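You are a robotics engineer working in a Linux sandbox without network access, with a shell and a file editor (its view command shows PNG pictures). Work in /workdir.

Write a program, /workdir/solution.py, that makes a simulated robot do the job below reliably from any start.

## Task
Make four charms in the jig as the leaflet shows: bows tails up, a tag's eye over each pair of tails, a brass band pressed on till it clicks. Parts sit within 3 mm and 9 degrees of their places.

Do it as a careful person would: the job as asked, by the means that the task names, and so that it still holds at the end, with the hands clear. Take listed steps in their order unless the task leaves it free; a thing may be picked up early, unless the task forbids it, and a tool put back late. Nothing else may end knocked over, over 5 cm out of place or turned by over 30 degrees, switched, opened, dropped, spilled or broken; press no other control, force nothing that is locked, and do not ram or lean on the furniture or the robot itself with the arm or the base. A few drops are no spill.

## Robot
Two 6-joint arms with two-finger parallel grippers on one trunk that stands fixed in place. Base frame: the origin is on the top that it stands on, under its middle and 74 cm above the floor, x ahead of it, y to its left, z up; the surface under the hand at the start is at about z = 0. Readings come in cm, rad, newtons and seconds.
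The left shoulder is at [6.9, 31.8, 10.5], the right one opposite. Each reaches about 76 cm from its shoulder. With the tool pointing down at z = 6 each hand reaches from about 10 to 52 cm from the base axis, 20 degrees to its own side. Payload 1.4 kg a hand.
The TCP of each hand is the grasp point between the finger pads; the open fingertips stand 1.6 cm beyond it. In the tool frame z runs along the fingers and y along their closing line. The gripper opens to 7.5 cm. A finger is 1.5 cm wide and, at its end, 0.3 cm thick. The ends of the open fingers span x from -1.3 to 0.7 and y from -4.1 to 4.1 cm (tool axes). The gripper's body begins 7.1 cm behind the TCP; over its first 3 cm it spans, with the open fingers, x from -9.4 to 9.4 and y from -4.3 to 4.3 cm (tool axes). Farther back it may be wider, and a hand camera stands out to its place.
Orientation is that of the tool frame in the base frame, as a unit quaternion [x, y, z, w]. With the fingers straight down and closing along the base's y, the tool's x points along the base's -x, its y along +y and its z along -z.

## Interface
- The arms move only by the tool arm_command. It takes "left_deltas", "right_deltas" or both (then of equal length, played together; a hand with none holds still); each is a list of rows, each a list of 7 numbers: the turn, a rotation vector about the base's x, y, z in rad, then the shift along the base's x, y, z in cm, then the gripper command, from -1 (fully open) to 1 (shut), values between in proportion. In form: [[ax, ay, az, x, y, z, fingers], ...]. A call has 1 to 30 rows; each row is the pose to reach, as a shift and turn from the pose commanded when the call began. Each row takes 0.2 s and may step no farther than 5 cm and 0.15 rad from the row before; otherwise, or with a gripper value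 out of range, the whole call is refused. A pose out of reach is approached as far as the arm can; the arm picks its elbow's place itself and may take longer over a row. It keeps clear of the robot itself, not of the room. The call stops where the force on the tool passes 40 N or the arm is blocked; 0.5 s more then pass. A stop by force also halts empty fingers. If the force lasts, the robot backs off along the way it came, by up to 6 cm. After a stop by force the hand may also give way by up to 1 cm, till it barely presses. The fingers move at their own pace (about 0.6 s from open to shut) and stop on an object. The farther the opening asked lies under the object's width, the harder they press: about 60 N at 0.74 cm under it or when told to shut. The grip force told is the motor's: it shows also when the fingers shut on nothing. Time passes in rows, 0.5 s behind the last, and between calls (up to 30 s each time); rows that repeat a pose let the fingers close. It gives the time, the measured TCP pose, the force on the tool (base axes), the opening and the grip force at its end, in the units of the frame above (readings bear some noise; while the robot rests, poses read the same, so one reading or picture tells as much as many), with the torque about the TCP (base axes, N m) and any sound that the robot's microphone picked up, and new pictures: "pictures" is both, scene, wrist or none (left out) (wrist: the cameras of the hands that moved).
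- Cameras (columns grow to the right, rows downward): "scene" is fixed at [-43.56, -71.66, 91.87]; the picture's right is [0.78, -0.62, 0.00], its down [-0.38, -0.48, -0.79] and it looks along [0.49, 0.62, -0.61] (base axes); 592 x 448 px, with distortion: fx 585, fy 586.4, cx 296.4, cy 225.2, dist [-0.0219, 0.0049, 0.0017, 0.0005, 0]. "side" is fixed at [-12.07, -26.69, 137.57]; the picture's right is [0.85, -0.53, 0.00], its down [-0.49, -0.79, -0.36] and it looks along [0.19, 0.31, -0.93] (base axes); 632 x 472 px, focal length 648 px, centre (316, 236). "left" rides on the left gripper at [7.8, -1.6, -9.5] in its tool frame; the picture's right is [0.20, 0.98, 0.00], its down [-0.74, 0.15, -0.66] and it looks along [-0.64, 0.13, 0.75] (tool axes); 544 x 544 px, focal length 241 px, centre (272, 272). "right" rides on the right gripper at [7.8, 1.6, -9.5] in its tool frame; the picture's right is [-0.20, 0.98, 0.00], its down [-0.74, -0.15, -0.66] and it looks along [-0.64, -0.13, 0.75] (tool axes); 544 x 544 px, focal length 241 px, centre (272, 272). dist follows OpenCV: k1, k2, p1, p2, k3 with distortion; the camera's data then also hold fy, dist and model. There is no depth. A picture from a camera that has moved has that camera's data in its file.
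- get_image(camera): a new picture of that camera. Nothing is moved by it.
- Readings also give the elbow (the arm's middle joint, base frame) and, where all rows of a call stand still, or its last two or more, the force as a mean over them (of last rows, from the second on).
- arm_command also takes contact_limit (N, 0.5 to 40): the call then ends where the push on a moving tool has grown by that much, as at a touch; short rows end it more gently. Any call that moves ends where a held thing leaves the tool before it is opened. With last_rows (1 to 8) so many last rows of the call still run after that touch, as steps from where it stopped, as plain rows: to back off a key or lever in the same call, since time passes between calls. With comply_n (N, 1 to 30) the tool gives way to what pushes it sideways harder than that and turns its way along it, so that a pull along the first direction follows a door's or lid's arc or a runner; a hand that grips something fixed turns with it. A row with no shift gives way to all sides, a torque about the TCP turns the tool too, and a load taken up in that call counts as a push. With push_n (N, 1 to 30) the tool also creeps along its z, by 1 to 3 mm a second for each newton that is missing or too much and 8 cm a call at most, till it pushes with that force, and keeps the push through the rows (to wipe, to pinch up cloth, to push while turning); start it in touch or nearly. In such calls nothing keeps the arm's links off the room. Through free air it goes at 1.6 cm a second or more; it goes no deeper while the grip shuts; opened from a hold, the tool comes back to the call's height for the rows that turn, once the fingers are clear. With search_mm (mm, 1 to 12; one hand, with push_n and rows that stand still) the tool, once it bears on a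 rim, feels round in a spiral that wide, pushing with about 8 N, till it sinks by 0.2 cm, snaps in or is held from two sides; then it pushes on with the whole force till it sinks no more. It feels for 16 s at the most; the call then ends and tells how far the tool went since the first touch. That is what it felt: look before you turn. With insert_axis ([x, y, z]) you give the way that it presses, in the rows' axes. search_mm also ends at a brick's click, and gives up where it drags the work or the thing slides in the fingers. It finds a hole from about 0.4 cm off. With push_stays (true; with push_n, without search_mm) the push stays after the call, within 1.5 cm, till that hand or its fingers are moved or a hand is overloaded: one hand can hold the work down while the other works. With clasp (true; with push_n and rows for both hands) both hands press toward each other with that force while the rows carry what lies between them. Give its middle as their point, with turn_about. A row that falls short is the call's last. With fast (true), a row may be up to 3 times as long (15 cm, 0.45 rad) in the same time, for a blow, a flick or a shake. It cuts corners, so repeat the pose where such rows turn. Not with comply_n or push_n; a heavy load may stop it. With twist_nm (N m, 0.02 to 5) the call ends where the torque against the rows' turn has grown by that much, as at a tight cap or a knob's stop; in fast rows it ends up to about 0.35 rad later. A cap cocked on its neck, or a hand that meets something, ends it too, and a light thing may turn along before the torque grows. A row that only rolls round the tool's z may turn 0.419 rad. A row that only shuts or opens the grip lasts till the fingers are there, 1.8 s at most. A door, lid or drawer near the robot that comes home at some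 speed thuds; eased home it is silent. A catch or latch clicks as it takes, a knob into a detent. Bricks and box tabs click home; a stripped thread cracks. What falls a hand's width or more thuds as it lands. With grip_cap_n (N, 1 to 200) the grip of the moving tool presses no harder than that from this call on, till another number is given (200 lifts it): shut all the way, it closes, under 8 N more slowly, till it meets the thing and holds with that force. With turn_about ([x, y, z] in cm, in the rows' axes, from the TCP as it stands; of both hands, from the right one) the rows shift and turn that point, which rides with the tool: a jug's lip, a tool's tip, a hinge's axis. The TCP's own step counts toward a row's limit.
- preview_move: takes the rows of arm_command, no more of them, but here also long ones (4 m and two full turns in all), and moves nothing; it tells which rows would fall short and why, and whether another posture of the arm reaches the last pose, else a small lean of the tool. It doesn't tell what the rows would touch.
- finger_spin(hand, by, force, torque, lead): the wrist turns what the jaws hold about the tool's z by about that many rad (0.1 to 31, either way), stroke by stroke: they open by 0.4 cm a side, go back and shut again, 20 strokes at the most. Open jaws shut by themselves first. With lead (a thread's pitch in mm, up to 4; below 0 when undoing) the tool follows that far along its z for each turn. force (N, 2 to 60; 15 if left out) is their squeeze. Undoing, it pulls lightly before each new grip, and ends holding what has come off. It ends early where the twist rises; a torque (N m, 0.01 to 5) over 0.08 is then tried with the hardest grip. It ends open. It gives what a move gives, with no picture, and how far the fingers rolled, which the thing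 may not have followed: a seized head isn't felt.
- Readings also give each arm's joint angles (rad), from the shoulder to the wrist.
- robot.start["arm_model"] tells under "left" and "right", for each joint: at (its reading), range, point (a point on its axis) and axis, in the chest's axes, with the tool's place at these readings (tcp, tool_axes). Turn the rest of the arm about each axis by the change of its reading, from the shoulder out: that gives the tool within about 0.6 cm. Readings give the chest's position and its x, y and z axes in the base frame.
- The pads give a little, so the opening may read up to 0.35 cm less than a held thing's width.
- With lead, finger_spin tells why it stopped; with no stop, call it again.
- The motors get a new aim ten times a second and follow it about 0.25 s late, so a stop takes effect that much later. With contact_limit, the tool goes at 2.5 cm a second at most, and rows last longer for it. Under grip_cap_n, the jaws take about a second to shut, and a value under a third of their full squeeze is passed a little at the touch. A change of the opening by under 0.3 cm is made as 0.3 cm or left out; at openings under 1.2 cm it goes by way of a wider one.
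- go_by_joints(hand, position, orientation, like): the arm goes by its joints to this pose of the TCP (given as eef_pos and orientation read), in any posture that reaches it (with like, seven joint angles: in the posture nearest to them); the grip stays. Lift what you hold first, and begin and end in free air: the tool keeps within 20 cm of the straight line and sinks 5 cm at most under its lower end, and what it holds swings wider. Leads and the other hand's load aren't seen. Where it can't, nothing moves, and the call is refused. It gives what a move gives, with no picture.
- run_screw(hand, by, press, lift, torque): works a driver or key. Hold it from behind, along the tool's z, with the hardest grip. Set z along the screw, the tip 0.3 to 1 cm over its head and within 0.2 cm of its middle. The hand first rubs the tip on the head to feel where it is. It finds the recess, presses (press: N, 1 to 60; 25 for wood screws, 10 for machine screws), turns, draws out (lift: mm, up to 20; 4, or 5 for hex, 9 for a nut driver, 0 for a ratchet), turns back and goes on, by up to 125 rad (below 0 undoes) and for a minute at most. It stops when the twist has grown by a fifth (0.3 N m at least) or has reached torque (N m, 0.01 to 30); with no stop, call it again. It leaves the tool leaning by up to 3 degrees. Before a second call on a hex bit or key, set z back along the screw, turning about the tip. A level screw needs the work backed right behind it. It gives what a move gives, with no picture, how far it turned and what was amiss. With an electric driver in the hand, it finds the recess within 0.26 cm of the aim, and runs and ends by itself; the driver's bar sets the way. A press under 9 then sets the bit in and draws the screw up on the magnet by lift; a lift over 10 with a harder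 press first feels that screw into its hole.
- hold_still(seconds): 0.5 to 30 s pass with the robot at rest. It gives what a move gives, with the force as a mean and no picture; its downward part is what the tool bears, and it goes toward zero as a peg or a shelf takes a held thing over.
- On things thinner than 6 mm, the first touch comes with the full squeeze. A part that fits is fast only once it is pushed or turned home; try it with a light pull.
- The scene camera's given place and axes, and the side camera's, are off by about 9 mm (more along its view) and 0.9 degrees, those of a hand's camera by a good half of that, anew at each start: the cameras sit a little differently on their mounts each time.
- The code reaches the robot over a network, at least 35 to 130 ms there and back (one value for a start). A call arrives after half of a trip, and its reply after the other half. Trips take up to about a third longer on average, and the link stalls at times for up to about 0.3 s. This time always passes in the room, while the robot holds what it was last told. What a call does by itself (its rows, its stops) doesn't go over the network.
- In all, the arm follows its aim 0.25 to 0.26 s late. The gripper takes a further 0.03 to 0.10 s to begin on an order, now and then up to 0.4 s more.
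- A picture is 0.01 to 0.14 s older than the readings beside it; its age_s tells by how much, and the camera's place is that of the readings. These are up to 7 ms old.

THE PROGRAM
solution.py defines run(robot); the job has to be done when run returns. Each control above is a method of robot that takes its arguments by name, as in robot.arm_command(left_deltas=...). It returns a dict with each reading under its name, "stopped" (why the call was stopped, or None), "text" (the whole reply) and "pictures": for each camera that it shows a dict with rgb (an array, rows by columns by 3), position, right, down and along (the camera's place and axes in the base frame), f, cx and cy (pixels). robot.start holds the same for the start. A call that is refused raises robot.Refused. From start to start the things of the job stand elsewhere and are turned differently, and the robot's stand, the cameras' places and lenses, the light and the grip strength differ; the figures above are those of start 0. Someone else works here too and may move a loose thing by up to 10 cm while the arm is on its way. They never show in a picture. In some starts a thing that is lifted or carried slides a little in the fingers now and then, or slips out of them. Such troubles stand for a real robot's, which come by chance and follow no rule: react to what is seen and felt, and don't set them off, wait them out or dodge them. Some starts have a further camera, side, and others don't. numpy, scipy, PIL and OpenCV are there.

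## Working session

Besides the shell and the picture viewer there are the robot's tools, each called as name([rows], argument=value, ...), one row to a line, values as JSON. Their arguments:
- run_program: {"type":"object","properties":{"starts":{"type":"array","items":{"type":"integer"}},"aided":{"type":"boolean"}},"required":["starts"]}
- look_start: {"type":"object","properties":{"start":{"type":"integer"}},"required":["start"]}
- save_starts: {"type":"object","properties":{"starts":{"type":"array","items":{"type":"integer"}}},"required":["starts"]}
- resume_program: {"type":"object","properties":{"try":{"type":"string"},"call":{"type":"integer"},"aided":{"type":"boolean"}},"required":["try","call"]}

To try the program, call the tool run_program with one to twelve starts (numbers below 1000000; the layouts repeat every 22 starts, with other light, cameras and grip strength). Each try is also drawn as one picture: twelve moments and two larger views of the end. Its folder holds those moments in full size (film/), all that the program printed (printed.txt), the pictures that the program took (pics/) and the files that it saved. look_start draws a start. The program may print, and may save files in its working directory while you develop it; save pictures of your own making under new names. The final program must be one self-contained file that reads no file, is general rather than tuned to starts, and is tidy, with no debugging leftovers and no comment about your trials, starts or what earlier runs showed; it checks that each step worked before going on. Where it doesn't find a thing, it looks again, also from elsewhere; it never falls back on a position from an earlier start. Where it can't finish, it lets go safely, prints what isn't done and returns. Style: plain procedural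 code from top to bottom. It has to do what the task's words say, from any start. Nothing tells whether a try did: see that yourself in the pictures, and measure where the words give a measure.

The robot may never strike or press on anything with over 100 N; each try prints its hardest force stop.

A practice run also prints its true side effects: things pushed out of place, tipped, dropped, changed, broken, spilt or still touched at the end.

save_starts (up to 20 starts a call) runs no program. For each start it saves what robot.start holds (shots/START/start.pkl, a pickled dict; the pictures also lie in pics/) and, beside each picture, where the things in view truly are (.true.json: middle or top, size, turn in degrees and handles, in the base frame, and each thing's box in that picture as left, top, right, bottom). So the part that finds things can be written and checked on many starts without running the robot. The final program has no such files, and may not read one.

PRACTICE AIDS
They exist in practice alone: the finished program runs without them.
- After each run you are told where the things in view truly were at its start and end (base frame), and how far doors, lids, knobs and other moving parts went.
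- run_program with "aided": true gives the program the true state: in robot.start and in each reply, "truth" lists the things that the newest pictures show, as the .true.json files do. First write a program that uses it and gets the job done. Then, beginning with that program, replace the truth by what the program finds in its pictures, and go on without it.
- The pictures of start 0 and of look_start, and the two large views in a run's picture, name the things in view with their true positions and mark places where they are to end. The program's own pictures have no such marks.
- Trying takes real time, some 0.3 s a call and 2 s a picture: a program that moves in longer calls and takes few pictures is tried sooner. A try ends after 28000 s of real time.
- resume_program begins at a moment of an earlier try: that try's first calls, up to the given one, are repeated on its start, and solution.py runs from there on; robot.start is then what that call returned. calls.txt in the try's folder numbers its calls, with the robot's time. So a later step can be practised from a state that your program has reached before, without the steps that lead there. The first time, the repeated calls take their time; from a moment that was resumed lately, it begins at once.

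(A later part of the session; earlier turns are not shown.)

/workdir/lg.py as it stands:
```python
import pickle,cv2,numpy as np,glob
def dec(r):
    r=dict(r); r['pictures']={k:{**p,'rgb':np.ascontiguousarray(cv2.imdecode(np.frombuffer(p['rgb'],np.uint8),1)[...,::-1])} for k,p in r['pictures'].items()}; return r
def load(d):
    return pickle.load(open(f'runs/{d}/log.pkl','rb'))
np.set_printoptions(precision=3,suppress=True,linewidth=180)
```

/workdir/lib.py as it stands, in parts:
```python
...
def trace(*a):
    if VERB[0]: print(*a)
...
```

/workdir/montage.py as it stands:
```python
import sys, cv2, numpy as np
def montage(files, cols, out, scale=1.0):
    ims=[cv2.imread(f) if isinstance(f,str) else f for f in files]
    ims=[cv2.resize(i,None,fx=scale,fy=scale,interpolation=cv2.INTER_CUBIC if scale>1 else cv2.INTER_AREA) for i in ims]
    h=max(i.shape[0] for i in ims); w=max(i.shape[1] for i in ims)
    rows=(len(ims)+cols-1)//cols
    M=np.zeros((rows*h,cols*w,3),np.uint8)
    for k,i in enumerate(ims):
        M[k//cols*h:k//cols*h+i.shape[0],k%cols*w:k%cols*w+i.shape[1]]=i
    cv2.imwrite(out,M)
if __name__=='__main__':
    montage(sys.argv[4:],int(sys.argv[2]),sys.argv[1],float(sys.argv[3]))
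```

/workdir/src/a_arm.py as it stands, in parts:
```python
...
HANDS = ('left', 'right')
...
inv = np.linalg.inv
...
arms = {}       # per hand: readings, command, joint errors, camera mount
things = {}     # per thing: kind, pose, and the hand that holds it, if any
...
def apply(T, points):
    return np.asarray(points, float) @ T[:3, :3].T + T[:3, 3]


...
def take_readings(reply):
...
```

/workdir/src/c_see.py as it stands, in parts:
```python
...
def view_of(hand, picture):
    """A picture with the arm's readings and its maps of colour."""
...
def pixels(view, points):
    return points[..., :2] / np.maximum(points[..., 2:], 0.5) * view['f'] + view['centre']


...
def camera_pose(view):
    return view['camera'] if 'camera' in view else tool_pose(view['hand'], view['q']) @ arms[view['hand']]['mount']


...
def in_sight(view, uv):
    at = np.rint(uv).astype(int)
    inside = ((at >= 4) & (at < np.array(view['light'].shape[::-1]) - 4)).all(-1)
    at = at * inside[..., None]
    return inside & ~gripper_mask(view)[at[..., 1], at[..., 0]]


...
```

run_program(starts=[134,135,136,137,138,139,140,141,142,143,144,145], aided=true)

```text
start 134: the program ran to its end; ended at 386 s after 279 calls; force stops 0; side effects: none; picture: runs/030_start134/film.png
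truly, at the start (base frame, cm): stiff-tailed bow middle [29.5, 57.1, 2.8], turned -78.0 degrees; blank tag middle [30.2, 10.1, 2.0], turned 2.0 degrees; stiff-tailed bow middle [31.0, 50.0, 2.8], turned -78.0 degrees; blank tag middle [30.4, 5.7, 2.0], turned 2.0 degrees; stiff-tailed bow middle [35.7, 58.4, 2.8], turned -78.0 degrees; blank tag middle [30.6, 1.3, 2.0], turned 2.0 degrees; stiff-tailed bow middle [37.2, 51.4, 2.8], turned -78.0 degrees; blank tag middle [30.7, -3.1, 2.0], turned 2.0 degrees; brass crimp band middle [15.9, 21.1, 1.3], turned -2.0 degrees; brass crimp band middle [27.6, 38.3, 0.5], turned 91.0 degrees; brass crimp band middle [26.8, 22.4, 0.5], turned -112.0 degrees; brass crimp band middle [30.0, 24.7, 0.5], turned 18.0 degrees; leaflet middle [52.2, 30.2, 13.3], turned -90.0 degrees; box of crimp bands middle [58.6, -19.0, 4.0], turned -96.0 degrees; bow holder middle [33.3, 54.2, 0.8], turned -78.0 degrees; tag rest middle [33.5, 3.6, 0.9], turned -88.0 degrees
truly, at the end (base frame, cm): stiff-tailed bow middle [21.9, 28.2, 2.8], turned -90.0 degrees; blank tag middle [20.0, 34.9, 2.8], turned 0.0 degrees; stiff-tailed bow middle [21.9, 34.9, 2.8], turned -90.0 degrees; blank tag middle [20.1, 28.2, 2.8], turned 0.0 degrees; stiff-tailed bow middle [21.9, 15.1, 2.8], turned -90.0 degrees; blank tag middle [20.0, 21.7, 2.8], turned 1.0 degrees; stiff-tailed bow middle [21.9, 21.7, 2.8], turned -90.0 degrees; blank tag middle [20.1, 15.1, 2.8], turned 0.0 degrees; brass crimp band middle [21.9, 15.1, 3.5], turned -39.0 degrees; brass crimp band middle [21.9, 21.7, 3.5], turned 55.0 degrees; brass crimp band middle [21.9, 28.2, 3.5], turned -85.0 degrees; brass crimp band middle [21.9, 34.9, 3.5], turned 13.0 degrees; bow holder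 middle [33.3, 54.2, 0.8], turned -78.0 degrees; dish middle [22.1, -76.0, 1.3], turned 0.0 degrees; leaflet middle [52.2, 30.2, 13.3], turned -90.0 degrees
19 RELAY band 13
calls 280 real 2050 cpu 60

start 135: the program ran to its end; ended at 402 s after 272 calls; force stops 0; side effects: none; picture: runs/030_start135/film.png
truly, at the start (base frame, cm): stiff-tailed bow middle [13.7, 6.8, 2.8], turned -122.0 degrees; blank tag middle [17.1, -37.3, 2.0], turned 0.0 degrees; stiff-tailed bow middle [9.8, 0.7, 2.8], turned -122.0 degrees; blank tag middle [17.2, -41.7, 2.0], turned 0.0 degrees; stiff-tailed bow middle [19.1, 3.4, 2.8], turned -122.0 degrees; blank tag middle [17.2, -46.1, 2.0], turned 0.0 degrees; stiff-tailed bow middle [15.2, -2.7, 2.8], turned -122.0 degrees; blank tag middle [17.2, -50.5, 2.0], turned 0.0 degrees; brass crimp band middle [33.5, -54.0, 0.5], turned -3.0 degrees; brass crimp band middle [16.1, -12.9, 0.5], turned -177.0 degrees; brass crimp band middle [33.7, -43.6, 0.5], turned -175.0 degrees; brass crimp band middle [32.4, -22.6, 0.5], turned 178.0 degrees; tag rest middle [20.2, -43.8, 0.9], turned -90.0 degrees; red cord cone middle [63.6, 27.0, 8.4], turned -90.0 degrees; bow holder middle [14.5, 2.0, 0.8], turned -122.0 degrees; leaflet middle [49.7, -9.2, 13.3], turned -102.0 degrees
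truly, at the end (base frame, cm): stiff-tailed bow middle [26.9, -5.1, 2.8], turned 90.0 degrees; blank tag middle [25.0, -24.9, 2.8], turned 0.0 degrees; stiff-tailed bow middle [26.9, -24.9, 2.8], turned -90.0 degrees; blank tag middle [25.0, -5.1, 2.8], turned -1.0 degrees; stiff-tailed bow middle [26.9, -18.3, 2.8], turned 90.0 degrees; blank tag middle [25.1, -11.7, 2.8], turned 0.0 degrees; stiff-tailed bow middle [26.9, -11.7, 2.8], turned 90.0 degrees; blank tag middle [25.1, -18.3, 2.8], turned 0.0 degrees; brass crimp band middle [26.9, -18.3, 3.5], turned 56.0 degrees; brass crimp band middle [26.9, -24.9, 3.5], turned 130.0 degrees; brass crimp band middle [26.9, -11.7, 3.5], turned -133.0 degrees; brass crimp band middle [26.9, -5.1, 3.5], turned 127.0 degrees; tag rest middle [20.2, -43.8, 0.9], turned -90.0 degrees; bow holder middle [14.5, 2.0, 0.8], turned -122.0 degrees; red cord cone middle [63.6, 27.0, 8.4], turned -90.0 degrees
calls 273 real 2076 cpu 63

start 136: the program ran to its end; ended at 369 s after 270 calls; force stops 0; side effects: none; picture: runs/030_start136/film.png
truly, at the start (base frame, cm): stiff-tailed bow middle [27.0, 17.6, 2.8], turned -82.0 degrees; blank tag middle [22.1, -40.2, 2.0], turned -12.0 degrees; stiff-tailed bow middle [28.1, 10.5, 2.8], turned -82.0 degrees; blank tag middle [21.1, -44.5, 2.0], turned -12.0 degrees; stiff-tailed bow middle [33.4, 18.5, 2.8], turned -82.0 degrees; blank tag middle [20.2, -48.8, 2.0], turned -12.0 degrees; stiff-tailed bow middle [34.4, 11.4, 2.8], turned -82.0 degrees; blank tag middle [19.2, -53.1, 2.0], turned -12.0 degrees; brass crimp band middle [36.7, -22.6, 0.5], turned -96.0 degrees; brass crimp band middle [31.8, -25.1, 0.5], turned -37.0 degrees;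 brass crimp band middle [28.6, -33.3, 0.5], turned 101.0 degrees; brass crimp band middle [31.6, -21.0, 0.5], turned 78.0 degrees; bow holder middle [30.7, 14.5, 0.8], turned -82.0 degrees; red cord cone middle [63.6, 27.0, 8.4], turned -90.0 degrees; tag rest middle [23.6, -47.3, 0.9], turned -102.0 degrees; leaflet middle [53.9, -4.0, 13.3], turned -76.0 degrees
truly, at the end (base frame, cm): stiff-tailed bow middle [26.9, -5.1, 2.8], turned -90.0 degrees; blank tag middle [25.0, -5.1, 2.8], turned 0.0 degrees; stiff-tailed bow middle [26.9, -11.7, 2.8], turned -90.0 degrees; blank tag middle [25.0, -11.7, 2.8], turned 0.0 degrees; stiff-tailed bow middle [26.9, -24.9, 2.8], turned -90.0 degrees; blank tag middle [25.0, -18.3, 2.8], turned 0.0 degrees; stiff-tailed bow middle [26.9, -18.3, 2.8], turned -90.0 degrees; blank tag middle [25.1, -24.9, 2.8], turned 1.0 degrees; brass crimp band middle [26.9, -18.3, 3.5], turned -95.0 degrees; brass crimp band middle [26.9, -5.1, 3.5], turned -37.0 degrees; brass crimp band middle [26.9, -24.9, 3.5], turned 126.0 degrees; brass crimp band middle [26.9, -11.7, 3.5], turned 79.0 degrees; tag rest middle [23.6, -47.3, 0.9], turned -102.0 degrees; bow holder middle [30.7, 14.5, 0.8], turned -82.0 degrees; red cord cone middle [63.6, 27.0, 8.4], turned -90.0 degrees
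128 BLOCKED bow 3 0 [0.127 0.042 0.832] -0.0 -0.0
calls 271 real 2060 cpu 57

start 137: the program ran to its end; ended at 433 s after 286 calls; force stops 0; side effects: none; picture: runs/030_start137/film.png
truly, at the start (base frame, cm): stiff-tailed bow middle [24.5, 36.1, 2.8], turned -65.0 degrees; blank tag middle [22.7, -18.8, 2.0], turned -21.0 degrees; stiff-tailed bow middle [27.5, 29.6, 2.8], turned -65.0 degrees; blank tag middle [21.1, -22.9, 2.0], turned -21.0 degrees; stiff-tailed bow middle [30.3, 38.8, 2.8], turned -65.0 degrees; blank tag middle [19.6, -27.0, 2.0], turned -21.0 degrees; stiff-tailed bow middle [33.3, 32.2, 2.8], turned -65.0 degrees; blank tag middle [18.0, -31.1, 2.0], turned -21.0 degrees; brass crimp band middle [33.1, -5.0, 0.5], turned 41.0 degrees; brass crimp band middle [51.5, -23.9, 0.5], turned 145.0 degrees; brass crimp band middle [36.9, -24.6, 0.5], turned 9.0 degrees; brass crimp band middle [34.3, 10.1, 0.5], turned -177.0 degrees; bow holder middle [28.9, 34.2, 0.8], turned -65.0 degrees; tag rest middle [23.2, -26.0, 0.9], turned -111.0 degrees; leaflet middle [52.3, 6.4, 13.3], turned -98.0 degrees; box of crimp bands middle [63.6, -39.0, 4.0], turned -96.0 degrees
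truly, at the end (base frame, cm): stiff-tailed bow middle [26.9, 8.2, 2.8], turned -90.0 degrees; blank tag middle [25.1, 1.7, 2.8], turned 1.0 degrees; stiff-tailed bow middle [26.9, -4.8, 2.8], turned -90.0 degrees; blank tag middle [25.1, 14.9, 2.8], turned 0.0 degrees; stiff-tailed bow middle [26.9, 14.9, 2.8], turned -90.0 degrees; blank tag middle [25.0, 8.3, 2.8], turned 0.0 degrees; stiff-tailed bow middle [26.9, 1.8, 2.8], turned -90.0 degrees; blank tag middle [25.1, -4.9, 2.8], turned 1.0 degrees; brass crimp band middle [26.9, 8.2, 3.5], turned -5.0 degrees; brass crimp band middle [26.9, -4.8, 3.5], turned 161.0 degrees; brass crimp band middle [26.9, 1.8, 3.5], turned 7.0 degrees; brass crimp band middle [26.9, 14.9, 3.5], turned -167.0 degrees; bow holder middle [28.8, 34.2, 0.8], turned -65.0 degrees; tag rest middle [23.2, -26.0, 0.9], turned -111.0 degrees
21 SLID 6.033598967400558 1.1102230246251565e-16
calls 287 real 2147 cpu 57

start 138: the program ran to its end; ended at 376 s after 267 calls; force stops 0; side effects: none; picture: runs/030_start138/film.png
truly, at the start (base frame, cm): stiff-tailed bow middle [19.3, 14.3, 2.8], turned -77.0 degrees; blank tag middle [16.8, -39.2, 2.0], turned -20.0 degrees; stiff-tailed bow middle [20.8, 7.3, 2.8], turned -77.0 degrees; blank tag middle [15.4, -43.4, 2.0], turned -20.0 degrees; stiff-tailed bow middle [25.5, 15.7, 2.8], turned -77.0 degrees; blank tag middle [13.9, -47.5, 2.0], turned -20.0 degrees; stiff-tailed bow middle [27.1, 8.7, 2.8], turned -77.0 degrees; blank tag middle [12.4, -51.6, 2.0], turned -20.0 degrees; brass crimp band middle [17.8, -64.0, 0.5], turned 11.0 degrees; brass crimp band middle [39.2, -43.9, 0.5], turned -9.0 degrees; brass crimp band middle [33.2,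 -16.5, 0.5], turned -9.0 degrees; brass crimp band middle [33.2, -19.7, 0.5], turned 120.0 degrees; leaflet middle [57.1, -14.0, 13.3], turned -96.0 degrees; red cord cone middle [63.6, 27.0, 8.4], turned -90.0 degrees; bow holder middle [23.2, 11.5, 0.8], turned -77.0 degrees; tag rest middle [17.4, -46.4, 0.9], turned -110.0 degrees
truly, at the end (base frame, cm): stiff-tailed bow middle [26.9, -18.3, 2.8], turned -90.0 degrees; blank tag middle [25.0, -24.9, 2.8], turned 0.0 degrees; stiff-tailed bow middle [26.9, -5.0, 2.8], turned -90.0 degrees; blank tag middle [25.1, -5.1, 2.8], turned 0.0 degrees; stiff-tailed bow middle [26.9, -24.9, 2.8], turned -90.0 degrees; blank tag middle [25.0, -11.7, 2.8], turned 0.0 degrees; stiff-tailed bow middle [26.9, -11.7, 2.8], turned -90.0 degrees; blank tag middle [25.0, -18.2, 2.8], turned 0.0 degrees; brass crimp band middle [26.9, -24.9, 3.5], turned 100.0 degrees; brass crimp band middle [26.9, -18.3, 3.5], turned 37.0 degrees; brass crimp band middle [26.9, -5.0, 3.5], turned -23.0 degrees; brass crimp band middle [26.9, -11.7, 3.5], turned 122.0 degrees; tag rest middle [17.4, -46.4, 0.9], turned -110.0 degrees; bow holder middle [23.2, 11.6, 0.8], turned -77.0 degrees; red cord cone middle [63.6, 27.0, 8.4], turned -90.0 degrees
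calls 268 real 2005 cpu 56

start 139: the program ran to its end; ended at 369 s after 257 calls; force stops 0; side effects: none; picture: runs/030_start139/film.png
truly, at the start (base frame, cm): stiff-tailed bow middle [24.2, 30.9, 2.8], turned -123.0 degrees; blank tag middle [25.4, -29.9, 2.0], turned -23.0 degrees; stiff-tailed bow middle [20.3, 24.8, 2.8], turned -123.0 degrees; blank tag middle [23.7, -34.0, 2.0], turned -23.0 degrees; stiff-tailed bow middle [29.6, 27.4, 2.8], turned -123.0 degrees; blank tag middle [21.9, -38.0, 2.0], turned -23.0 degrees; stiff-tailed bow middle [25.7, 21.3, 2.8], turned -123.0 degrees; blank tag middle [20.2, -42.1, 2.0], turned -23.0 degrees; brass crimp band middle [32.6, -16.9, 0.5], turned 128.0 degrees; brass crimp band middle [9.0, -0.6, 0.5], turned 5.0 degrees; brass crimp band middle [27.1, -22.9, 0.5], turned -92.0 degrees; brass crimp band middle [41.4, -49.4, 0.5], turned 38.0 degrees; leaflet middle [49.9, -9.9, 13.3], turned -94.0 degrees; bow holder middle [25.0, 26.1, 0.8], turned -123.0 degrees; tag rest middle [25.6, -37.2, 0.9], turned -113.0 degrees; red cord cone middle [63.6, 37.0, 8.4], turned -90.0 degrees
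truly, at the end (base frame, cm): stiff-tailed bow middle [26.9, -8.3, 2.8], turned -90.0 degrees; blank tag middle [25.0, -8.3, 2.8], turned 0.0 degrees; stiff-tailed bow middle [26.9, -14.8, 2.8], turned -90.0 degrees; stiff-tailed bow middle [26.9, -1.6, 2.8], turned -90.0 degrees; blank tag middle [25.0, -14.9, 2.8], turned 1.0 degrees; stiff-tailed bow middle [26.9, 4.9, 2.8], turned -90.0 degrees; blank tag middle [25.0, -1.7, 2.8], turned 0.0 degrees; brass crimp band middle [26.9, -1.6, 3.5], turned 112.0 degrees; brass crimp band middle [26.9, -14.8, 3.5], turned -86.0 degrees; brass crimp band middle [26.9, 4.9, 3.5], turned -110.0 degrees; brass crimp band middle [26.9, -8.3, 3.5], turned 82.0 degrees; tag rest middle [25.6, -37.2, 0.9], turned -113.0 degrees; bow holder middle [24.9, 26.1, 0.8], turned -123.0 degrees; red cord cone middle [63.6, 37.0, 8.4], turned -90.0 degrees
calls 258 real 2099 cpu 51

start 140: the program ran to its end; ended at 394 s after 268 calls; force stops 0; side effects: none; picture: runs/030_start140/film.png
truly, at the start (base frame, cm): stiff-tailed bow middle [26.9, 47.4, 2.8], turned -116.0 degrees; blank tag middle [12.3, -5.7, 2.0], turned 3.0 degrees; stiff-tailed bow middle [23.8, 40.9, 2.8], turned -116.0 degrees; blank tag middle [12.6, -10.1, 2.0], turned 3.0 degrees; stiff-tailed bow middle [32.7, 44.7, 2.8], turned -116.0 degrees; blank tag middle [12.8, -14.5, 2.0], turned 3.0 degrees; stiff-tailed bow middle [29.6, 38.2, 2.8], turned -116.0 degrees; blank tag middle [13.0, -18.9, 2.0], turned 3.0 degrees; brass crimp band middle [35.7, 5.5, 0.5], turned 36.0 degrees; brass crimp band middle [35.3, 23.6, 0.5], turned -177.0 degrees; brass crimp band middle [33.2, -2.2, 0.5], turned -171.0 degrees; brass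 crimp band middle [36.0, -18.5, 0.5], turned 76.0 degrees; bow holder middle [28.2, 42.8, 0.8], turned -116.0 degrees; box of crimp bands middle [63.6, -29.0, 4.0], turned -96.0 degrees; leaflet middle [56.3, 7.4, 13.3], turned -104.0 degrees; tag rest middle [15.7, -12.1, 0.9], turned -87.0 degrees
truly, at the end (base frame, cm): stiff-tailed bow middle [26.9, 5.1, 2.8], turned -90.0 degrees; blank tag middle [25.0, 24.8, 2.8], turned 0.0 degrees; stiff-tailed bow middle [26.9, 11.6, 2.8], turned -90.0 degrees; blank tag middle [25.0, 18.2, 2.8], turned 0.0 degrees; stiff-tailed bow middle [26.9, 18.3, 2.8], turned -90.0 degrees; blank tag middle [25.1, 11.6, 2.8], turned 0.0 degrees; stiff-tailed bow middle [26.9, 24.9, 2.8], turned -90.0 degrees; blank tag middle [25.1, 5.1, 2.8], turned 0.0 degrees; brass crimp band middle [26.9, 24.9, 3.5], turned 65.0 degrees; brass crimp band middle [26.9, 18.3, 3.5], turned -173.0 degrees; brass crimp band middle [26.9, 11.6, 3.5], turned -96.0 degrees; brass crimp band middle [26.9, 5.1, 3.5], turned 59.0 degrees; bow holder middle [28.2, 42.8, 0.8], turned -116.0 degrees; tag rest middle [15.7, -12.1, 0.9], turned -87.0 degrees; dish middle [27.1, -86.0, 1.3], turned 0.0 degrees
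calls 269 real 2156 cpu 58

start 141: the program ran to its end; ended at 468 s after 326 calls; force stops 0; side effects: none; picture: runs/030_start141/film.png
truly, at the start (base frame, cm): stiff-tailed bow middle [18.4, 44.8, 2.8], turned -56.0 degrees; blank tag middle [12.6, -8.6, 2.0], turned 3.0 degrees; stiff-tailed bow middle [22.4, 38.8, 2.8], turned -56.0 degrees; blank tag middle [12.8, -13.0, 2.0], turned 3.0 degrees; stiff-tailed bow middle [23.7, 48.3, 2.8], turned -56.0 degrees; blank tag middle [13.1, -17.4, 2.0], turned 3.0 degrees; stiff-tailed bow middle [27.7, 42.4, 2.8], turned -56.0 degrees; blank tag middle [13.3, -21.8, 2.0], turned 3.0 degrees; brass crimp band middle [5.1, -14.2, 0.5], turned 91.0 degrees; brass crimp band middle [11.8, 16.1, 0.5], turned 12.0 degrees; brass crimp band middle [29.4, 16.6, 0.5], turned -149.0 degrees; brass crimp band middle [36.5, -23.0, 0.5], turned 30.0 degrees; bow holder middle [23.0, 43.6, 0.8], turned -56.0 degrees; box of crimp bands middle [58.6, -29.0, 4.0], turned -96.0 degrees; leaflet middle [44.1, 2.7, 13.3], turned -97.0 degrees; tag rest middle [16.0, -15.0, 0.9], turned -87.0 degrees
truly, at the end (base frame, cm): stiff-tailed bow middle [21.9, 5.1, 2.8], turned -90.0 degrees; blank tag middle [20.1, 24.9, 2.8], turned -1.0 degrees; stiff-tailed bow middle [21.9, 18.3, 2.8], turned -90.0 degrees; blank tag middle [20.0, 18.3, 2.8], turned 0.0 degrees; stiff-tailed bow middle [21.9, 11.8, 2.8], turned -90.0 degrees; blank tag middle [20.0, 11.7, 2.8], turned 0.0 degrees; stiff-tailed bow middle [21.9, 24.9, 2.8], turned -90.0 degrees; blank tag middle [20.0, 5.1, 2.8], turned 0.0 degrees; brass crimp band middle [21.9, 18.3, 3.5], turned 75.0 degrees; brass crimp band middle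 [21.9, 5.1, 3.5], turned 26.0 degrees; brass crimp band middle [21.9, 24.9, 3.5], turned -106.0 degrees; brass crimp band middle [21.9, 11.8, 3.5], turned 36.0 degrees; bow holder middle [23.0, 43.6, 0.8], turned -56.0 degrees; tag rest middle [16.0, -15.0, 0.9], turned -87.0 degrees; dish middle [22.1, -86.0, 1.3], turned 0.0 degrees
27 BLOCKED bow 4 0.3 [ 0.208 -0.033  0.724] -0.01 -0.01
90 SLID 8.996414096512966 -0.1499999999999999
95 BLOCKED bow 2 0.3 [ 0.107 -0.073  0.696] 0.01 0.01
97 SLID 4.585568732301676 -0.1499999999999999
274 SILENT
calls 327 real 2347 cpu 62

start 142: the program ran to its end; ended at 385 s after 259 calls; force stops 0; side effects: none; picture: runs/030_start142/film.png
truly, at the start (base frame, cm): stiff-tailed bow middle [7.6, 59.5, 2.8], turned -68.0 degrees; blank tag middle [10.4, 1.4, 2.0], turned 2.0 degrees; stiff-tailed bow middle [10.3, 52.8, 2.8], turned -68.0 degrees; blank tag middle [10.5, -3.0, 2.0], turned 2.0 degrees; stiff-tailed bow middle [13.5, 61.9, 2.8], turned -68.0 degrees; blank tag middle [10.7, -7.4, 2.0], turned 2.0 degrees; stiff-tailed bow middle [16.2, 55.2, 2.8], turned -68.0 degrees; blank tag middle [10.8, -11.8, 2.0], turned 2.0 degrees; leaflet middle [45.3, 18.9, 13.3], turned -86.0 degrees; box of crimp bands middle [53.6, -19.0, 4.0], turned -96.0 degrees; bow holder middle [11.9, 57.3, 0.8], turned -68.0 degrees; tag rest middle [13.6, -5.1, 0.9], turned -88.0 degrees; red cord cone middle [53.6, 67.0, 8.4], turned -90.0 degrees
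truly, at the end (base frame, cm): stiff-tailed bow middle [16.9, 15.2, 2.8], turned -90.0 degrees; blank tag middle [15.0, 34.9, 2.8], turned 0.0 degrees; stiff-tailed bow middle [16.9, 34.9, 2.8], turned -90.0 degrees; blank tag middle [15.0, 28.3, 2.8], turned 0.0 degrees; stiff-tailed bow middle [16.9, 21.7, 2.8], turned -90.0 degrees; blank tag middle [15.1, 21.7, 2.8], turned 1.0 degrees; stiff-tailed bow middle [16.9, 28.2, 2.8], turned -90.0 degrees; blank tag middle [15.0, 15.1, 2.8], turned 1.0 degrees; bow holder middle [11.9, 57.4, 0.8], turned -68.0 degrees; dish middle [17.1, -76.0, 1.3], turned 0.0 degrees; tape measure middle [3.6, -77.2, 0.9], turned -90.0 degrees
calls 260 real 2181 cpu 64

start 143: the program ran to its end; ended at 400 s after 287 calls; force stops 0; side effects: none; picture: runs/030_start143/film.png
truly, at the start (base frame, cm): stiff-tailed bow middle [12.8, 8.8, 2.8], turned -61.0 degrees; blank tag middle [29.9, -38.0, 2.0], turned 1.0 degrees; stiff-tailed bow middle [16.3, 2.6, 2.8], turned -61.0 degrees; blank tag middle [30.0, -42.4, 2.0], turned 1.0 degrees; stiff-tailed bow middle [18.4, 12.0, 2.8], turned -61.0 degrees; blank tag middle [30.1, -46.8, 2.0], turned 1.0 degrees; stiff-tailed bow middle [21.9, 5.7, 2.8], turned -61.0 degrees; blank tag middle [30.3, -51.2, 2.0], turned 1.0 degrees; brass crimp band middle [36.2, -31.3, 0.5], turned 132.0 degrees; brass crimp band middle [14.2, -9.8, 0.5], turned 106.0 degrees; brass crimp band middle [33.3, -26.5, 0.5], turned 125.0 degrees; brass crimp band middle [28.9, -24.7, 1.3], turned 66.0 degrees; leaflet middle [51.7, -7.1, 13.3], turned -98.0 degrees; red cord cone middle [63.6, 27.0, 8.4], turned -90.0 degrees; tag rest middle [33.1, -44.5, 0.9],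 turned -89.0 degrees; bow holder middle [17.4, 7.3, 0.8], turned -61.0 degrees
truly, at the end (base frame, cm): stiff-tailed bow middle [26.9, -18.4, 2.8], turned -90.0 degrees; blank tag middle [25.1, -5.1, 2.8], turned -1.0 degrees; stiff-tailed bow middle [26.9, -11.6, 2.8], turned -90.0 degrees; blank tag middle [25.0, -11.6, 2.8], turned 0.0 degrees; stiff-tailed bow middle [26.9, -24.9, 2.8], turned -90.0 degrees; blank tag middle [25.0, -18.3, 2.8], turned -2.0 degrees; stiff-tailed bow middle [26.9, -5.0, 2.8], turned -90.0 degrees; blank tag middle [25.1, -24.8, 2.8], turned 0.0 degrees; brass crimp band middle [26.9, -11.6, 3.5], turned 176.0 degrees; brass crimp band middle [26.9, -24.9, 3.5], turned 35.0 degrees; brass crimp band middle [26.9, -18.4, 3.5], turned 94.0 degrees; brass crimp band middle [26.9, -5.0, 3.5], turned 67.0 degrees; tag rest middle [33.1, -44.5, 0.9], turned -89.0 degrees; bow holder middle [17.4, 7.2, 0.8], turned -61.0 degrees; red cord cone middle [63.6, 27.0, 8.4], turned -90.0 degrees
17 RELAY band 13
calls 288 real 2213 cpu 66

start 144: the program ran to its end; ended at 423 s after 296 calls; force stops 0; side effects: none; picture: runs/030_start144/film.png
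truly, at the start (base frame, cm): stiff-tailed bow middle [11.3, 13.4, 2.8], turned -91.0 degrees; blank tag middle [30.5, -37.6, 2.0], turned -13.0 degrees; stiff-tailed bow middle [11.2, 6.2, 2.8], turned -91.0 degrees; blank tag middle [29.5, -41.9, 2.0], turned -13.0 degrees; stiff-tailed bow middle [17.7, 13.3, 2.8], turned -91.0 degrees; blank tag middle [28.6, -46.2, 2.0], turned -13.0 degrees; stiff-tailed bow middle [17.6, 6.1, 2.8], turned -91.0 degrees; blank tag middle [27.6, -50.4, 2.0], turned -13.0 degrees; brass crimp band middle [21.2, -62.8, 0.5], turned 169.0 degrees; brass crimp band middle [2.0, -53.0, 0.5], turned -68.0 degrees; tag rest middle [32.0, -44.7, 0.9], turned -103.0 degrees; leaflet middle [54.8, -11.9, 13.3], turned -90.0 degrees; red cord cone middle [63.6, 27.0, 8.4], turned -90.0 degrees; bow holder middle [14.4, 9.7, 0.8], turned -91.0 degrees; box of crimp bands middle [63.6, -59.0, 4.0], turned -96.0 degrees
truly, at the end (base frame, cm): stiff-tailed bow middle [26.9, -18.3, 2.8], turned -91.0 degrees; blank tag middle [25.0, -5.1, 2.8], turned 0.0 degrees; stiff-tailed bow middle [26.9, -11.7, 2.8], turned -91.0 degrees; blank tag middle [25.0, -11.7, 2.8], turned -1.0 degrees; stiff-tailed bow middle [26.9, -25.0, 2.8], turned -90.0 degrees; blank tag middle [25.0, -18.3, 2.8], turned 0.0 degrees; stiff-tailed bow middle [26.9, -5.0, 2.8], turned -90.0 degrees; blank tag middle [25.0, -24.9, 2.8], turned -2.0 degrees; tag rest middle [32.0, -44.7, 0.9], turned -103.0 degrees; bow holder middle [14.4, 9.8, 0.8], turned -91.0 degrees; red cord cone middle [63.6, 27.0, 8.4], turned -90.0 degrees
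17 RELAY band 11
140 BLOCKED bow 3 0.3 [0.23  0.083 0.763] 0.0 0.0
calls 297 real 2220 cpu 62

start 145: the program ran to its end; ended at 423 s after 288 calls; force stops 0; side effects: none; picture: runs/030_start145/film.png
truly, at the start (base frame, cm): stiff-tailed bow middle [30.3, 56.3, 2.8], turned -123.0 degrees; blank tag middle [12.8, -4.4, 2.0], turned -4.0 degrees; stiff-tailed bow middle [26.4, 50.2, 2.8], turned -123.0 degrees; blank tag middle [12.5, -8.8, 2.0], turned -4.0 degrees; stiff-tailed bow middle [35.7, 52.8, 2.8], turned -123.0 degrees; blank tag middle [12.2, -13.2, 2.0], turned -4.0 degrees; stiff-tailed bow middle [31.8, 46.7, 2.8], turned -123.0 degrees; blank tag middle [11.9, -17.6, 2.0], turned -4.0 degrees; brass crimp band middle [42.0, -12.3, 0.5], turned 44.0 degrees; brass crimp band middle [24.5, 17.8, 1.3], turned -95.0 degrees; brass crimp band middle [41.2, 20.8, 0.5], turned -4.0 degrees; brass crimp band middle [27.5, -0.7, 0.5], turned 139.0 degrees; bow holder middle [31.1, 51.5, 0.8], turned -123.0 degrees; box of crimp bands middle [63.6, -24.0, 4.0], turned -96.0 degrees; tag rest middle [15.3, -11.2, 0.9], turned -94.0 degrees; leaflet middle [55.4, 12.0, 13.3], turned -86.0 degrees
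truly, at the end (base frame, cm): stiff-tailed bow middle [26.9, 10.2, 2.8], turned -90.0 degrees; blank tag middle [25.1, 23.3, 2.8], turned 0.0 degrees; stiff-tailed bow middle [26.9, 16.6, 2.8], turned -90.0 degrees; blank tag middle [25.0, 29.8, 2.8], turned 0.0 degrees; stiff-tailed bow middle [26.9, 23.3, 2.8], turned -90.0 degrees; blank tag middle [25.0, 16.6, 2.8], turned 0.0 degrees; stiff-tailed bow middle [26.9, 29.9, 2.8], turned -90.0 degrees; blank tag middle [25.0, 10.2, 2.8], turned 0.0 degrees; brass crimp band middle [26.9, 10.2, 3.5], turned 48.0 degrees; brass crimp band middle [26.9, 16.6, 3.5], turned -87.0 degrees; brass crimp band middle [26.9, 23.3, 3.5], turned 55.0 degrees; brass crimp band middle [26.9, 29.9, 3.5], turned -160.0 degrees; bow holder middle [31.1, 51.5, 0.8], turned -123.0 degrees; dish middle [27.1, -81.0, 1.3], turned 0.0 degrees; tag rest middle [15.3, -11.2, 0.9], turned -94.0 degrees
14 GONE band 13
15 REPLAN band 13
23 RELAY band 13
calls 289 real 2256 cpu 62
```

```bash
cd /workdir; cat evt.py | head -40; python3 evt.py $(cd runs; ls -d 030_start*) 2>&1 | cut -c1-200 | head -60; for s in 142 144 141; do grep -c "pressed" runs/030_start$s/trace.txt; grep "pressed" runs/030_start$s/trace.txt; done; ls runs/030_start142 runs/030_start142/film
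```

```text
# places at which a thing shows up anew while no hand holds it
import sys
from lg import *
for d in sys.argv[1:]:
    L=load(d); known=[]; out=[]; cnt={}
    for k,(m,kw,r) in enumerate(L):
        if 'truth' not in r or 'left_eef_pos' not in r: continue
        for t in r['truth']:
            n=t['name'].split()[-1]; c=np.array(t.get('centre',t.get('top')))
            if any(np.linalg.norm(c-r[h+'_eef_pos'])<4.5 and r[h+'_finger_force']>3 and r[h+'_finger_gap']>0.05 for h in('left','right')): continue
            if any(a==n and np.linalg.norm(c-b)<0.6 for a,b in known): continue
            known.append((n,c)); cnt[n]=cnt.get(n,0)+1
            near=any(np.linalg.norm(c-r[h+'_eef_pos'])<4.5 for h in('left','right'))
            if cnt[n]>(4 if n in('bow','tag','band') else 1) and not(near and t['tilt']<12 and c[2]>2.5): out.append(f"{k}:{n}{c.tolist()} t{t['tilt']}{' near' if near else ''}")
    print(d,len(L),'; '.join(out[:8]))
030_start134 280 23:band[29.5, 30.7, 0.5] t0 near
030_start135 273 
030_start136 271 
030_start137 287 
030_start138 268 
030_start139 258 
030_start140 269 
030_start141 327 
030_start142 260 
030_start143 288 21:band[33.1, -17.0, 0.5] t0 near
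030_start144 297 21:band[32.9, -14.3, 0.5] t0 near
030_start145 289 14:band[24.8, 22.6, 1.3] t0; 15:band[25.0, 25.9, 1.3] t0; 27:band[35.0, 25.6, 0.5] t0 near
4
67 pressed 22.6 True
205 pressed 23.0 True
228 pressed 24.9 True
253 pressed 10.1 True
4
87 pressed 18.2 True
237 pressed 18.3 True
264 pressed 25.3 True
290 pressed 19.0 True
5
77 pressed 11.7 True
230 pressed 14.6 True
270 pressed 24.6 False
293 pressed 23.6 True
320 pressed 23.1 True
runs/030_start142:
calls.txt
film
film.png
log.pkl
pics
printed.txt
solution.py
states.pkl
trace.txt

runs/030_start142/film:
00_0s.png
01_34s.png
02_51s.png
03_75s.png
04_102s.png
05_122s.png
06_153s.png
07_181s.png
08_226s.png
09_281s.png
10_334s.png
11_385s.png
```

View /workdir/runs/030_start142/film.png

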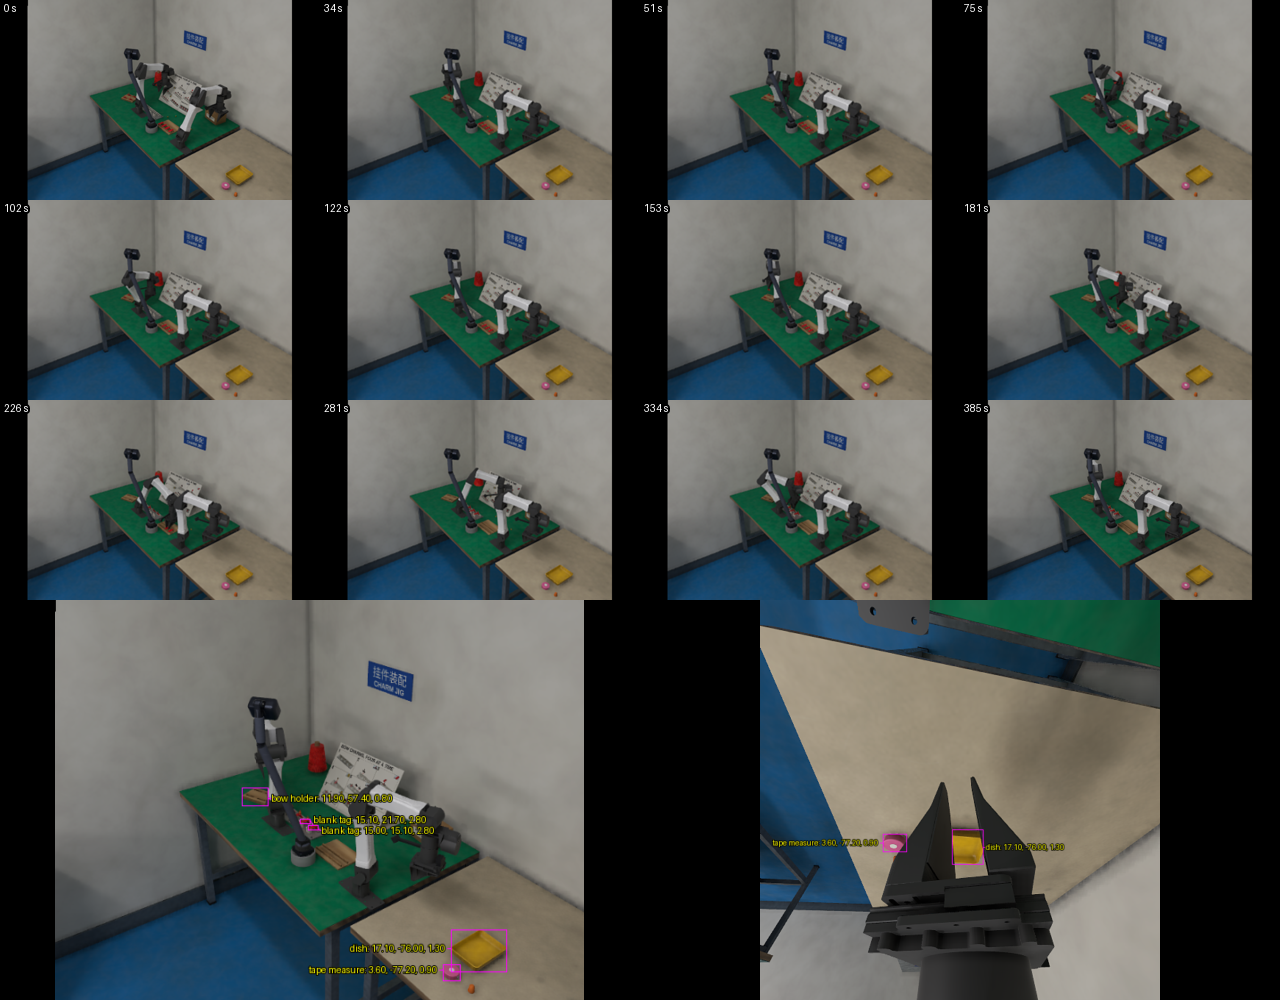

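```bash
cd /workdir; awk '$1>=245 && $1<=295' runs/030_start141/trace.txt | grep -v align | cut -c1-170 | head -70
```

```text
246 miss [-0.08   0.129 -0.378] [-1.  -1.8 -1.3] ['jig', 'rest']
247 miss [-0.075  0.121  0.019] [0.7 3.1 0.8] ['jig', 'rest']
248 miss [-0.131 -0.016 -0.089] [-1.5 -4.9 -1.9] ['jig', 'rest']
249 miss [-0.096  0.037  0.107] [-2.5 -3.8 -1.3] ['jig', 'rest']
250 miss [-0.075  0.084  0.086] [-0.6 -2.4  0. ] ['jig', 'rest']
251 miss [-0.005  0.006  0.077] [-0.4 -0.7 -0.8] ['jig', 'rest']
252 down band 16 1.6 [0.011 0.037 0.028] [1.7 2.5 1. ]
253 down band 16 1.1 [-0.004  0.025 -0.08 ] [1.3 1.  1.4]
254 down band 16 0.3 [-0.081  0.05   0.066] [1.7 2.3 2.9]
255 press [1.3 3.8 3.3] [21.43 12.67  5.86] False
256 press [2.5 4.8 5.8] [21.4  12.69  5.83] False
257 press [1.5 4.2 8.5] [21.35 12.71  5.83] False
258 press [1.6 2.3 9.2] [21.34 12.71  5.8 ] False
259 press [ 1.8  1.7 11.5] [21.29 12.76  5.76] False
260 press [-0.4 -1.9 10.5] [21.25 12.77  5.73] False
261 press [ 1.7  1.1 13.5] [21.27 12.79  5.68] False
262 press [ 2.  -0.7 16.1] [21.23 12.8   5.66] False
263 press [ 1.4 -1.1 16.7] [21.22 12.81  5.63] False
264 press [ 0.8 -2.7 17.7] [21.22 12.82  5.6 ] False
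265 press [ 0.5 -2.3 20.3] [21.22 12.82  5.57] False
266 press [ 1.  -3.6 21.3] [21.22 12.8   5.5 ] False
267 press [ 1.1 -4.2 21.8] [21.21 12.8   5.48] False
268 press [ 0.7 -5.  25. ] [21.19 12.81  5.47] False
269 press [ 0.9 -5.  24.2] [21.18 12.8   5.46] False
270 press [-0.9 -7.5 24.6] [21.19 12.79  5.44] False
270 pressed 24.6 False
274 result band 16 True True [-0.    -0.     0.     0.075  0.007  0.   ]
274 colour band 24 0.9244792
274 SILENT
275 miss [ 0.127 -0.118  0.454] [0.2 0.3 0.9] ['jig', 'rest']
276 miss [ 0.017 -0.019  0.2  ] [1.2 2.4 2.1] ['jig', 'rest']
277 miss [-0.115 -0.032 -0.035] [1.9 3.4 1.5] ['jig', 'rest']
279 press [1.2 0.7 2.6] [21.33 12.64  5.55] False
280 press [1.7 2.7 7.3] [21.39 12.67  5.47] False
281 press [2.5 3.5 7.2] [21.32 12.69  5.49] False
282 press [1.5 1.  7.3] [21.28 12.7   5.47] False
283 press [ 2.9  3.2 11.3] [21.31 12.72  5.44] False
284 press [ 1.7  1.9 11.6] [21.3  12.74  5.39] False
285 press [ 2.4  1.  13.7] [21.28 12.75  5.36] False
286 press [ 0.6 -2.3 15.9] [21.3  12.77  5.32] False
287 press [ 1.  -1.9 15.8] [21.29 12.77  5.29] False
288 press [ 1.6 -2.6 19.2] [21.27 12.75  5.27] False
289 press [ 1.3 -3.2 20.3] [21.28 12.76  5.24] False
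290 press [ 1.3 -3.6 21.1] [21.27 12.75  5.22] False
291 press [ 0.2 -5.9 22.4] [21.3  12.74  5.19] False
292 press [ 1.7 -5.8 24.1] [21.29 12.74  5.15] False
293 press [ 0.8 -7.1 23.6] [21.28 12.7   5.05] True
293 pressed 23.6 True
```

```bash
cd /workdir; cat > g43.py <<'E'
import glob,re,numpy as np
rows=[]
for f in sorted(glob.glob('runs/02[0-6]_*/trace.txt')+glob.glob('runs/030_*/trace.txt')):
    n=0
    for l in open(f):
        w=l.split()
        if len(w)>1 and w[1]=='press': n+=1; last=l
        if len(w)>1 and w[1]=='pressed':
            rows.append((n,float(w[2]),w[3]=='True',f.split('/')[1],w[0])); n=0
print(len(rows))
print(np.bincount([r[0] for r in rows]))
print(np.histogram([r[1] for r in rows if r[2]],bins=range(4,42,2)))
for r in rows:
    if r[0]>=14 or not r[2] or r[1]>29: print(r)
E
python3 g43.py | cut -c1-200 | head -60
```

```text
152
[ 0  0  1 11 32 25 26 21 10 11  5  1  3  2  0  3  1]
(array([ 0,  0,  2,  9, 14, 18, 15, 17, 21, 20, 23, 10,  2,  0,  0,  0,  0,
        0]), array([ 4,  6,  8, 10, 12, 14, 16, 18, 20, 22, 24, 26, 28, 30, 32, 34, 36,
       38, 40]))
(12, 29.3, True, '024_start113', '272')
(15, 24.0, True, '026_start128', '243')
(15, 22.8, True, '026_start131', '262')
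(16, 24.6, False, '030_start141', '270')
(15, 23.6, True, '030_start141', '293')
```

```bash
cd /workdir; ls v | head -50; awk 'length>120' src/*.py | wc -l; python3 -c "import pyflakes" ; python3 -c "import pycodestyle"; python3 --version
```

```text
V18.pkl
a.png
a.txt
b.png
b.txt
bores.pkl
c.png
ds
finger.pkl
g22.pkl
g22.txt
held
layouts.pkl
m1.txt
m2.txt
o1.txt
o2.txt
p1.txt
p2.txt
surv_011_start1.pkl
surv_011_start11.pkl
surv_011_start12.pkl
surv_011_start13.pkl
surv_011_start2.pkl
surv_011_start3.pkl
surv_011_start4.pkl
surv_011_start5.pkl
surv_011_start6.pkl
surv_011_start7.pkl
surv_011_start8.pkl
surv_011_start9.pkl
surv_012_start0.pkl
surv_012_start10.pkl
surv_012_start14.pkl
surv_012_start15.pkl
surv_012_start16.pkl
surv_012_start17.pkl
surv_012_start18.pkl
surv_012_start19.pkl
surv_012_start20.pkl
surv_012_start21.pkl
tw.pkl
22
Python 3.13.15Traceback (most recent call last):
  File "<string>", line 1, in <module>
    import pyflakes
ModuleNotFoundError: No module named 'pyflakes'
Traceback (most recent call last):
  File "<string>", line 1, in <module>
    import pycodestyle
ModuleNotFoundError: No module named 'pycodestyle'
```

```bash
cd /workdir; cat lg.py lib.py | head -60; cat > g44.py <<'E'
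import sys,pickle,glob,cv2,numpy as np
src=''.join(open(f).read() for f in sorted(glob.glob('src/*.py')))
exec(src); trace=lambda *a:None
outs=[]
for d in sys.argv[1:]:
    L=pickle.load(open(f'runs/{d}/log.pkl','rb')); S=pickle.load(open(f'runs/{d}/states.pkl','rb'))
    t,a,w=pickle.loads(S[40]); things.clear(); things.update(t); arms.clear(); arms.update(a)
    P=things['leaflet']['pose']; best=None
    u=np.linspace(21,-21,630); s=np.linspace(30,0,450)
    U,Sg=np.meshgrid(u,s); pts=np.dstack([Sg*0.5,U,Sg*0.866+0.15])
    acc=np.zeros((450,630,3)); wt=np.zeros((450,630))
    for k,(m,kw,r) in enumerate(L[:-1]):
        for h,p in r['pictures'].items():
            if h not in HANDS: continue
            take_readings(dict(r))
            rgb=cv2.imdecode(np.frombuffer(p['rgb'],np.uint8),1)[...,::-1]
            v=view_of(h,dict(p,rgb=rgb)); X=inv(camera_pose(v))@P
            c=apply(X,pts); uv=pixels(v,c).astype(np.float32)
            ok=in_sight(v,uv)&(c[...,2]>3)
            res=np.hypot(*np.gradient(uv[...,0]))*np.hypot(*np.gradient(uv[...,1]))*ok
            res=res*(ok.mean()>0.2)
            if res.max()<=0: continue
            im=cv2.remap(np.ascontiguousarray(rgb),uv[...,0],uv[...,1],cv2.INTER_CUBIC)
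            sc=np.minimum(res,0.6).mean()*ok.mean()
            if best is None or sc>best[0]: best=(sc,im*ok[...,None])
        if k>40: break
    outs.append(best[1].astype(np.uint8))
while len(outs)%2: outs.append(outs[0]*0)
cv2.imwrite('v/a.png',np.vstack([np.hstack(outs[i:i+2]) for i in range(0,len(outs),2)])[...,::-1])
E
python3 g44.py 030_start135 030_start139 030_start141 030_start142
```

```text
import pickle,cv2,numpy as np,glob
def dec(r):
    r=dict(r); r['pictures']={k:{**p,'rgb':np.ascontiguousarray(cv2.imdecode(np.frombuffer(p['rgb'],np.uint8),1)[...,::-1])} for k,p in r['pictures'].items()}; return r
def load(d):
    return pickle.load(open(f'runs/{d}/log.pkl','rb'))
np.set_printoptions(precision=3,suppress=True,linewidth=180)
from lg import *
from geo import zoom
from montage import montage
import glob as _g, types
VERB=[True]
def trace(*a):
    if VERB[0]: print(*a)
for _f in sorted(_g.glob('/workdir/src/*.py')): exec(compile(open(_f).read(),_f,'exec'))
def views_from(L,ks,hands=HANDS):
    out=[]
    for k in ks:
        r=dec(L[k][2])
        if 'time' in r: take_readings(r)
        for h in hands:
            if h in r['pictures']: v=view_of(h,r['pictures'][h]); v['k']=k; out.append(v)
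    return out
def start_from(L): begin(types.SimpleNamespace(start=dec(L[0][2])))
def overlay(view,names,win=(0,0,544,400),s=2,mask=False):
    im=zoom(np.clip(255*(view['rgb']/255)**.8,0,255).astype(np.uint8),*win,s,0)
    for n in names:
        X=inv(camera_pose(view))@pose_of(n); P,N,C=outline(view,SHAPES[things[n]['kind']][1],X)
        if not len(P): continue
        keep=in_sight(view,pixels(view,apply(X,P)))&~behind(P,inv(X)[:3,3],SHAPES[things[n]['kind']][0])
        for u in pixels(view,apply(X,P[keep])): cv2.circle(im,tuple(((u+.5-win[:2])*s*4).astype(int)),5,(255,255,0) if things[n]['kind'] in('bow','tag','band') else (255,0,255),-1,cv2.LINE_AA,2)
    if mask:
        cs,_=cv2.findContours(gripper_mask(view).astype(np.uint8),cv2.RETR_LIST,cv2.CHAIN_APPROX_NONE)
        for c in cs: cv2.polylines(im,[((c+.5-win[:2])*s).astype(np.int32)],True,(0,255,255))
    return im
def xyy(T): return np.r_[T[:3,3],np.degrees(np.arctan2(T[1,0],T[0,0]))]
class Try:
    def __init__(s,d): s.L=load(d); s.S=pickle.load(open(f'runs/{d}/states.pkl','rb'))
    def at(s,k,before=False,hand=None):
        """state after the program has digested reply k (or before), and the view of reply k"""
        t,a,w=pickle.loads(s.S[k-1 if before else k]); things.clear(); things.update(t); arms.clear(); arms.update(a); world.clear(); world.update(w)
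        for h in HANDS: arms[h].setdefault('failed',[]); arms[h].setdefault('stopped',False)
        world.setdefault('empty',[])
        r=dec(s.L[k][2])
        if 'time' in r: take_readings(r)
        hs=[h for h in HANDS if h in r['pictures'] and hand in (None,h)]
        return view_of(hs[0],r['pictures'][hs[0]]) if hs else None
def sheet(ims,out,n=3):
    ims=list(ims)
    while len(ims)%n and len(ims)>n: ims.append(ims[0]*0)
    cv2.imwrite(out,np.vstack([np.hstack(ims[i:i+n]) for i in range(0,len(ims),n)]))
def around(view,p,h):
    u=pixels(view,apply(inv(camera_pose(view)),p)); u=np.clip(np.rint(u).astype(int),h,544-h); return (u[0]-h,u[1]-h,u[0]+h,u[1]+h)
```

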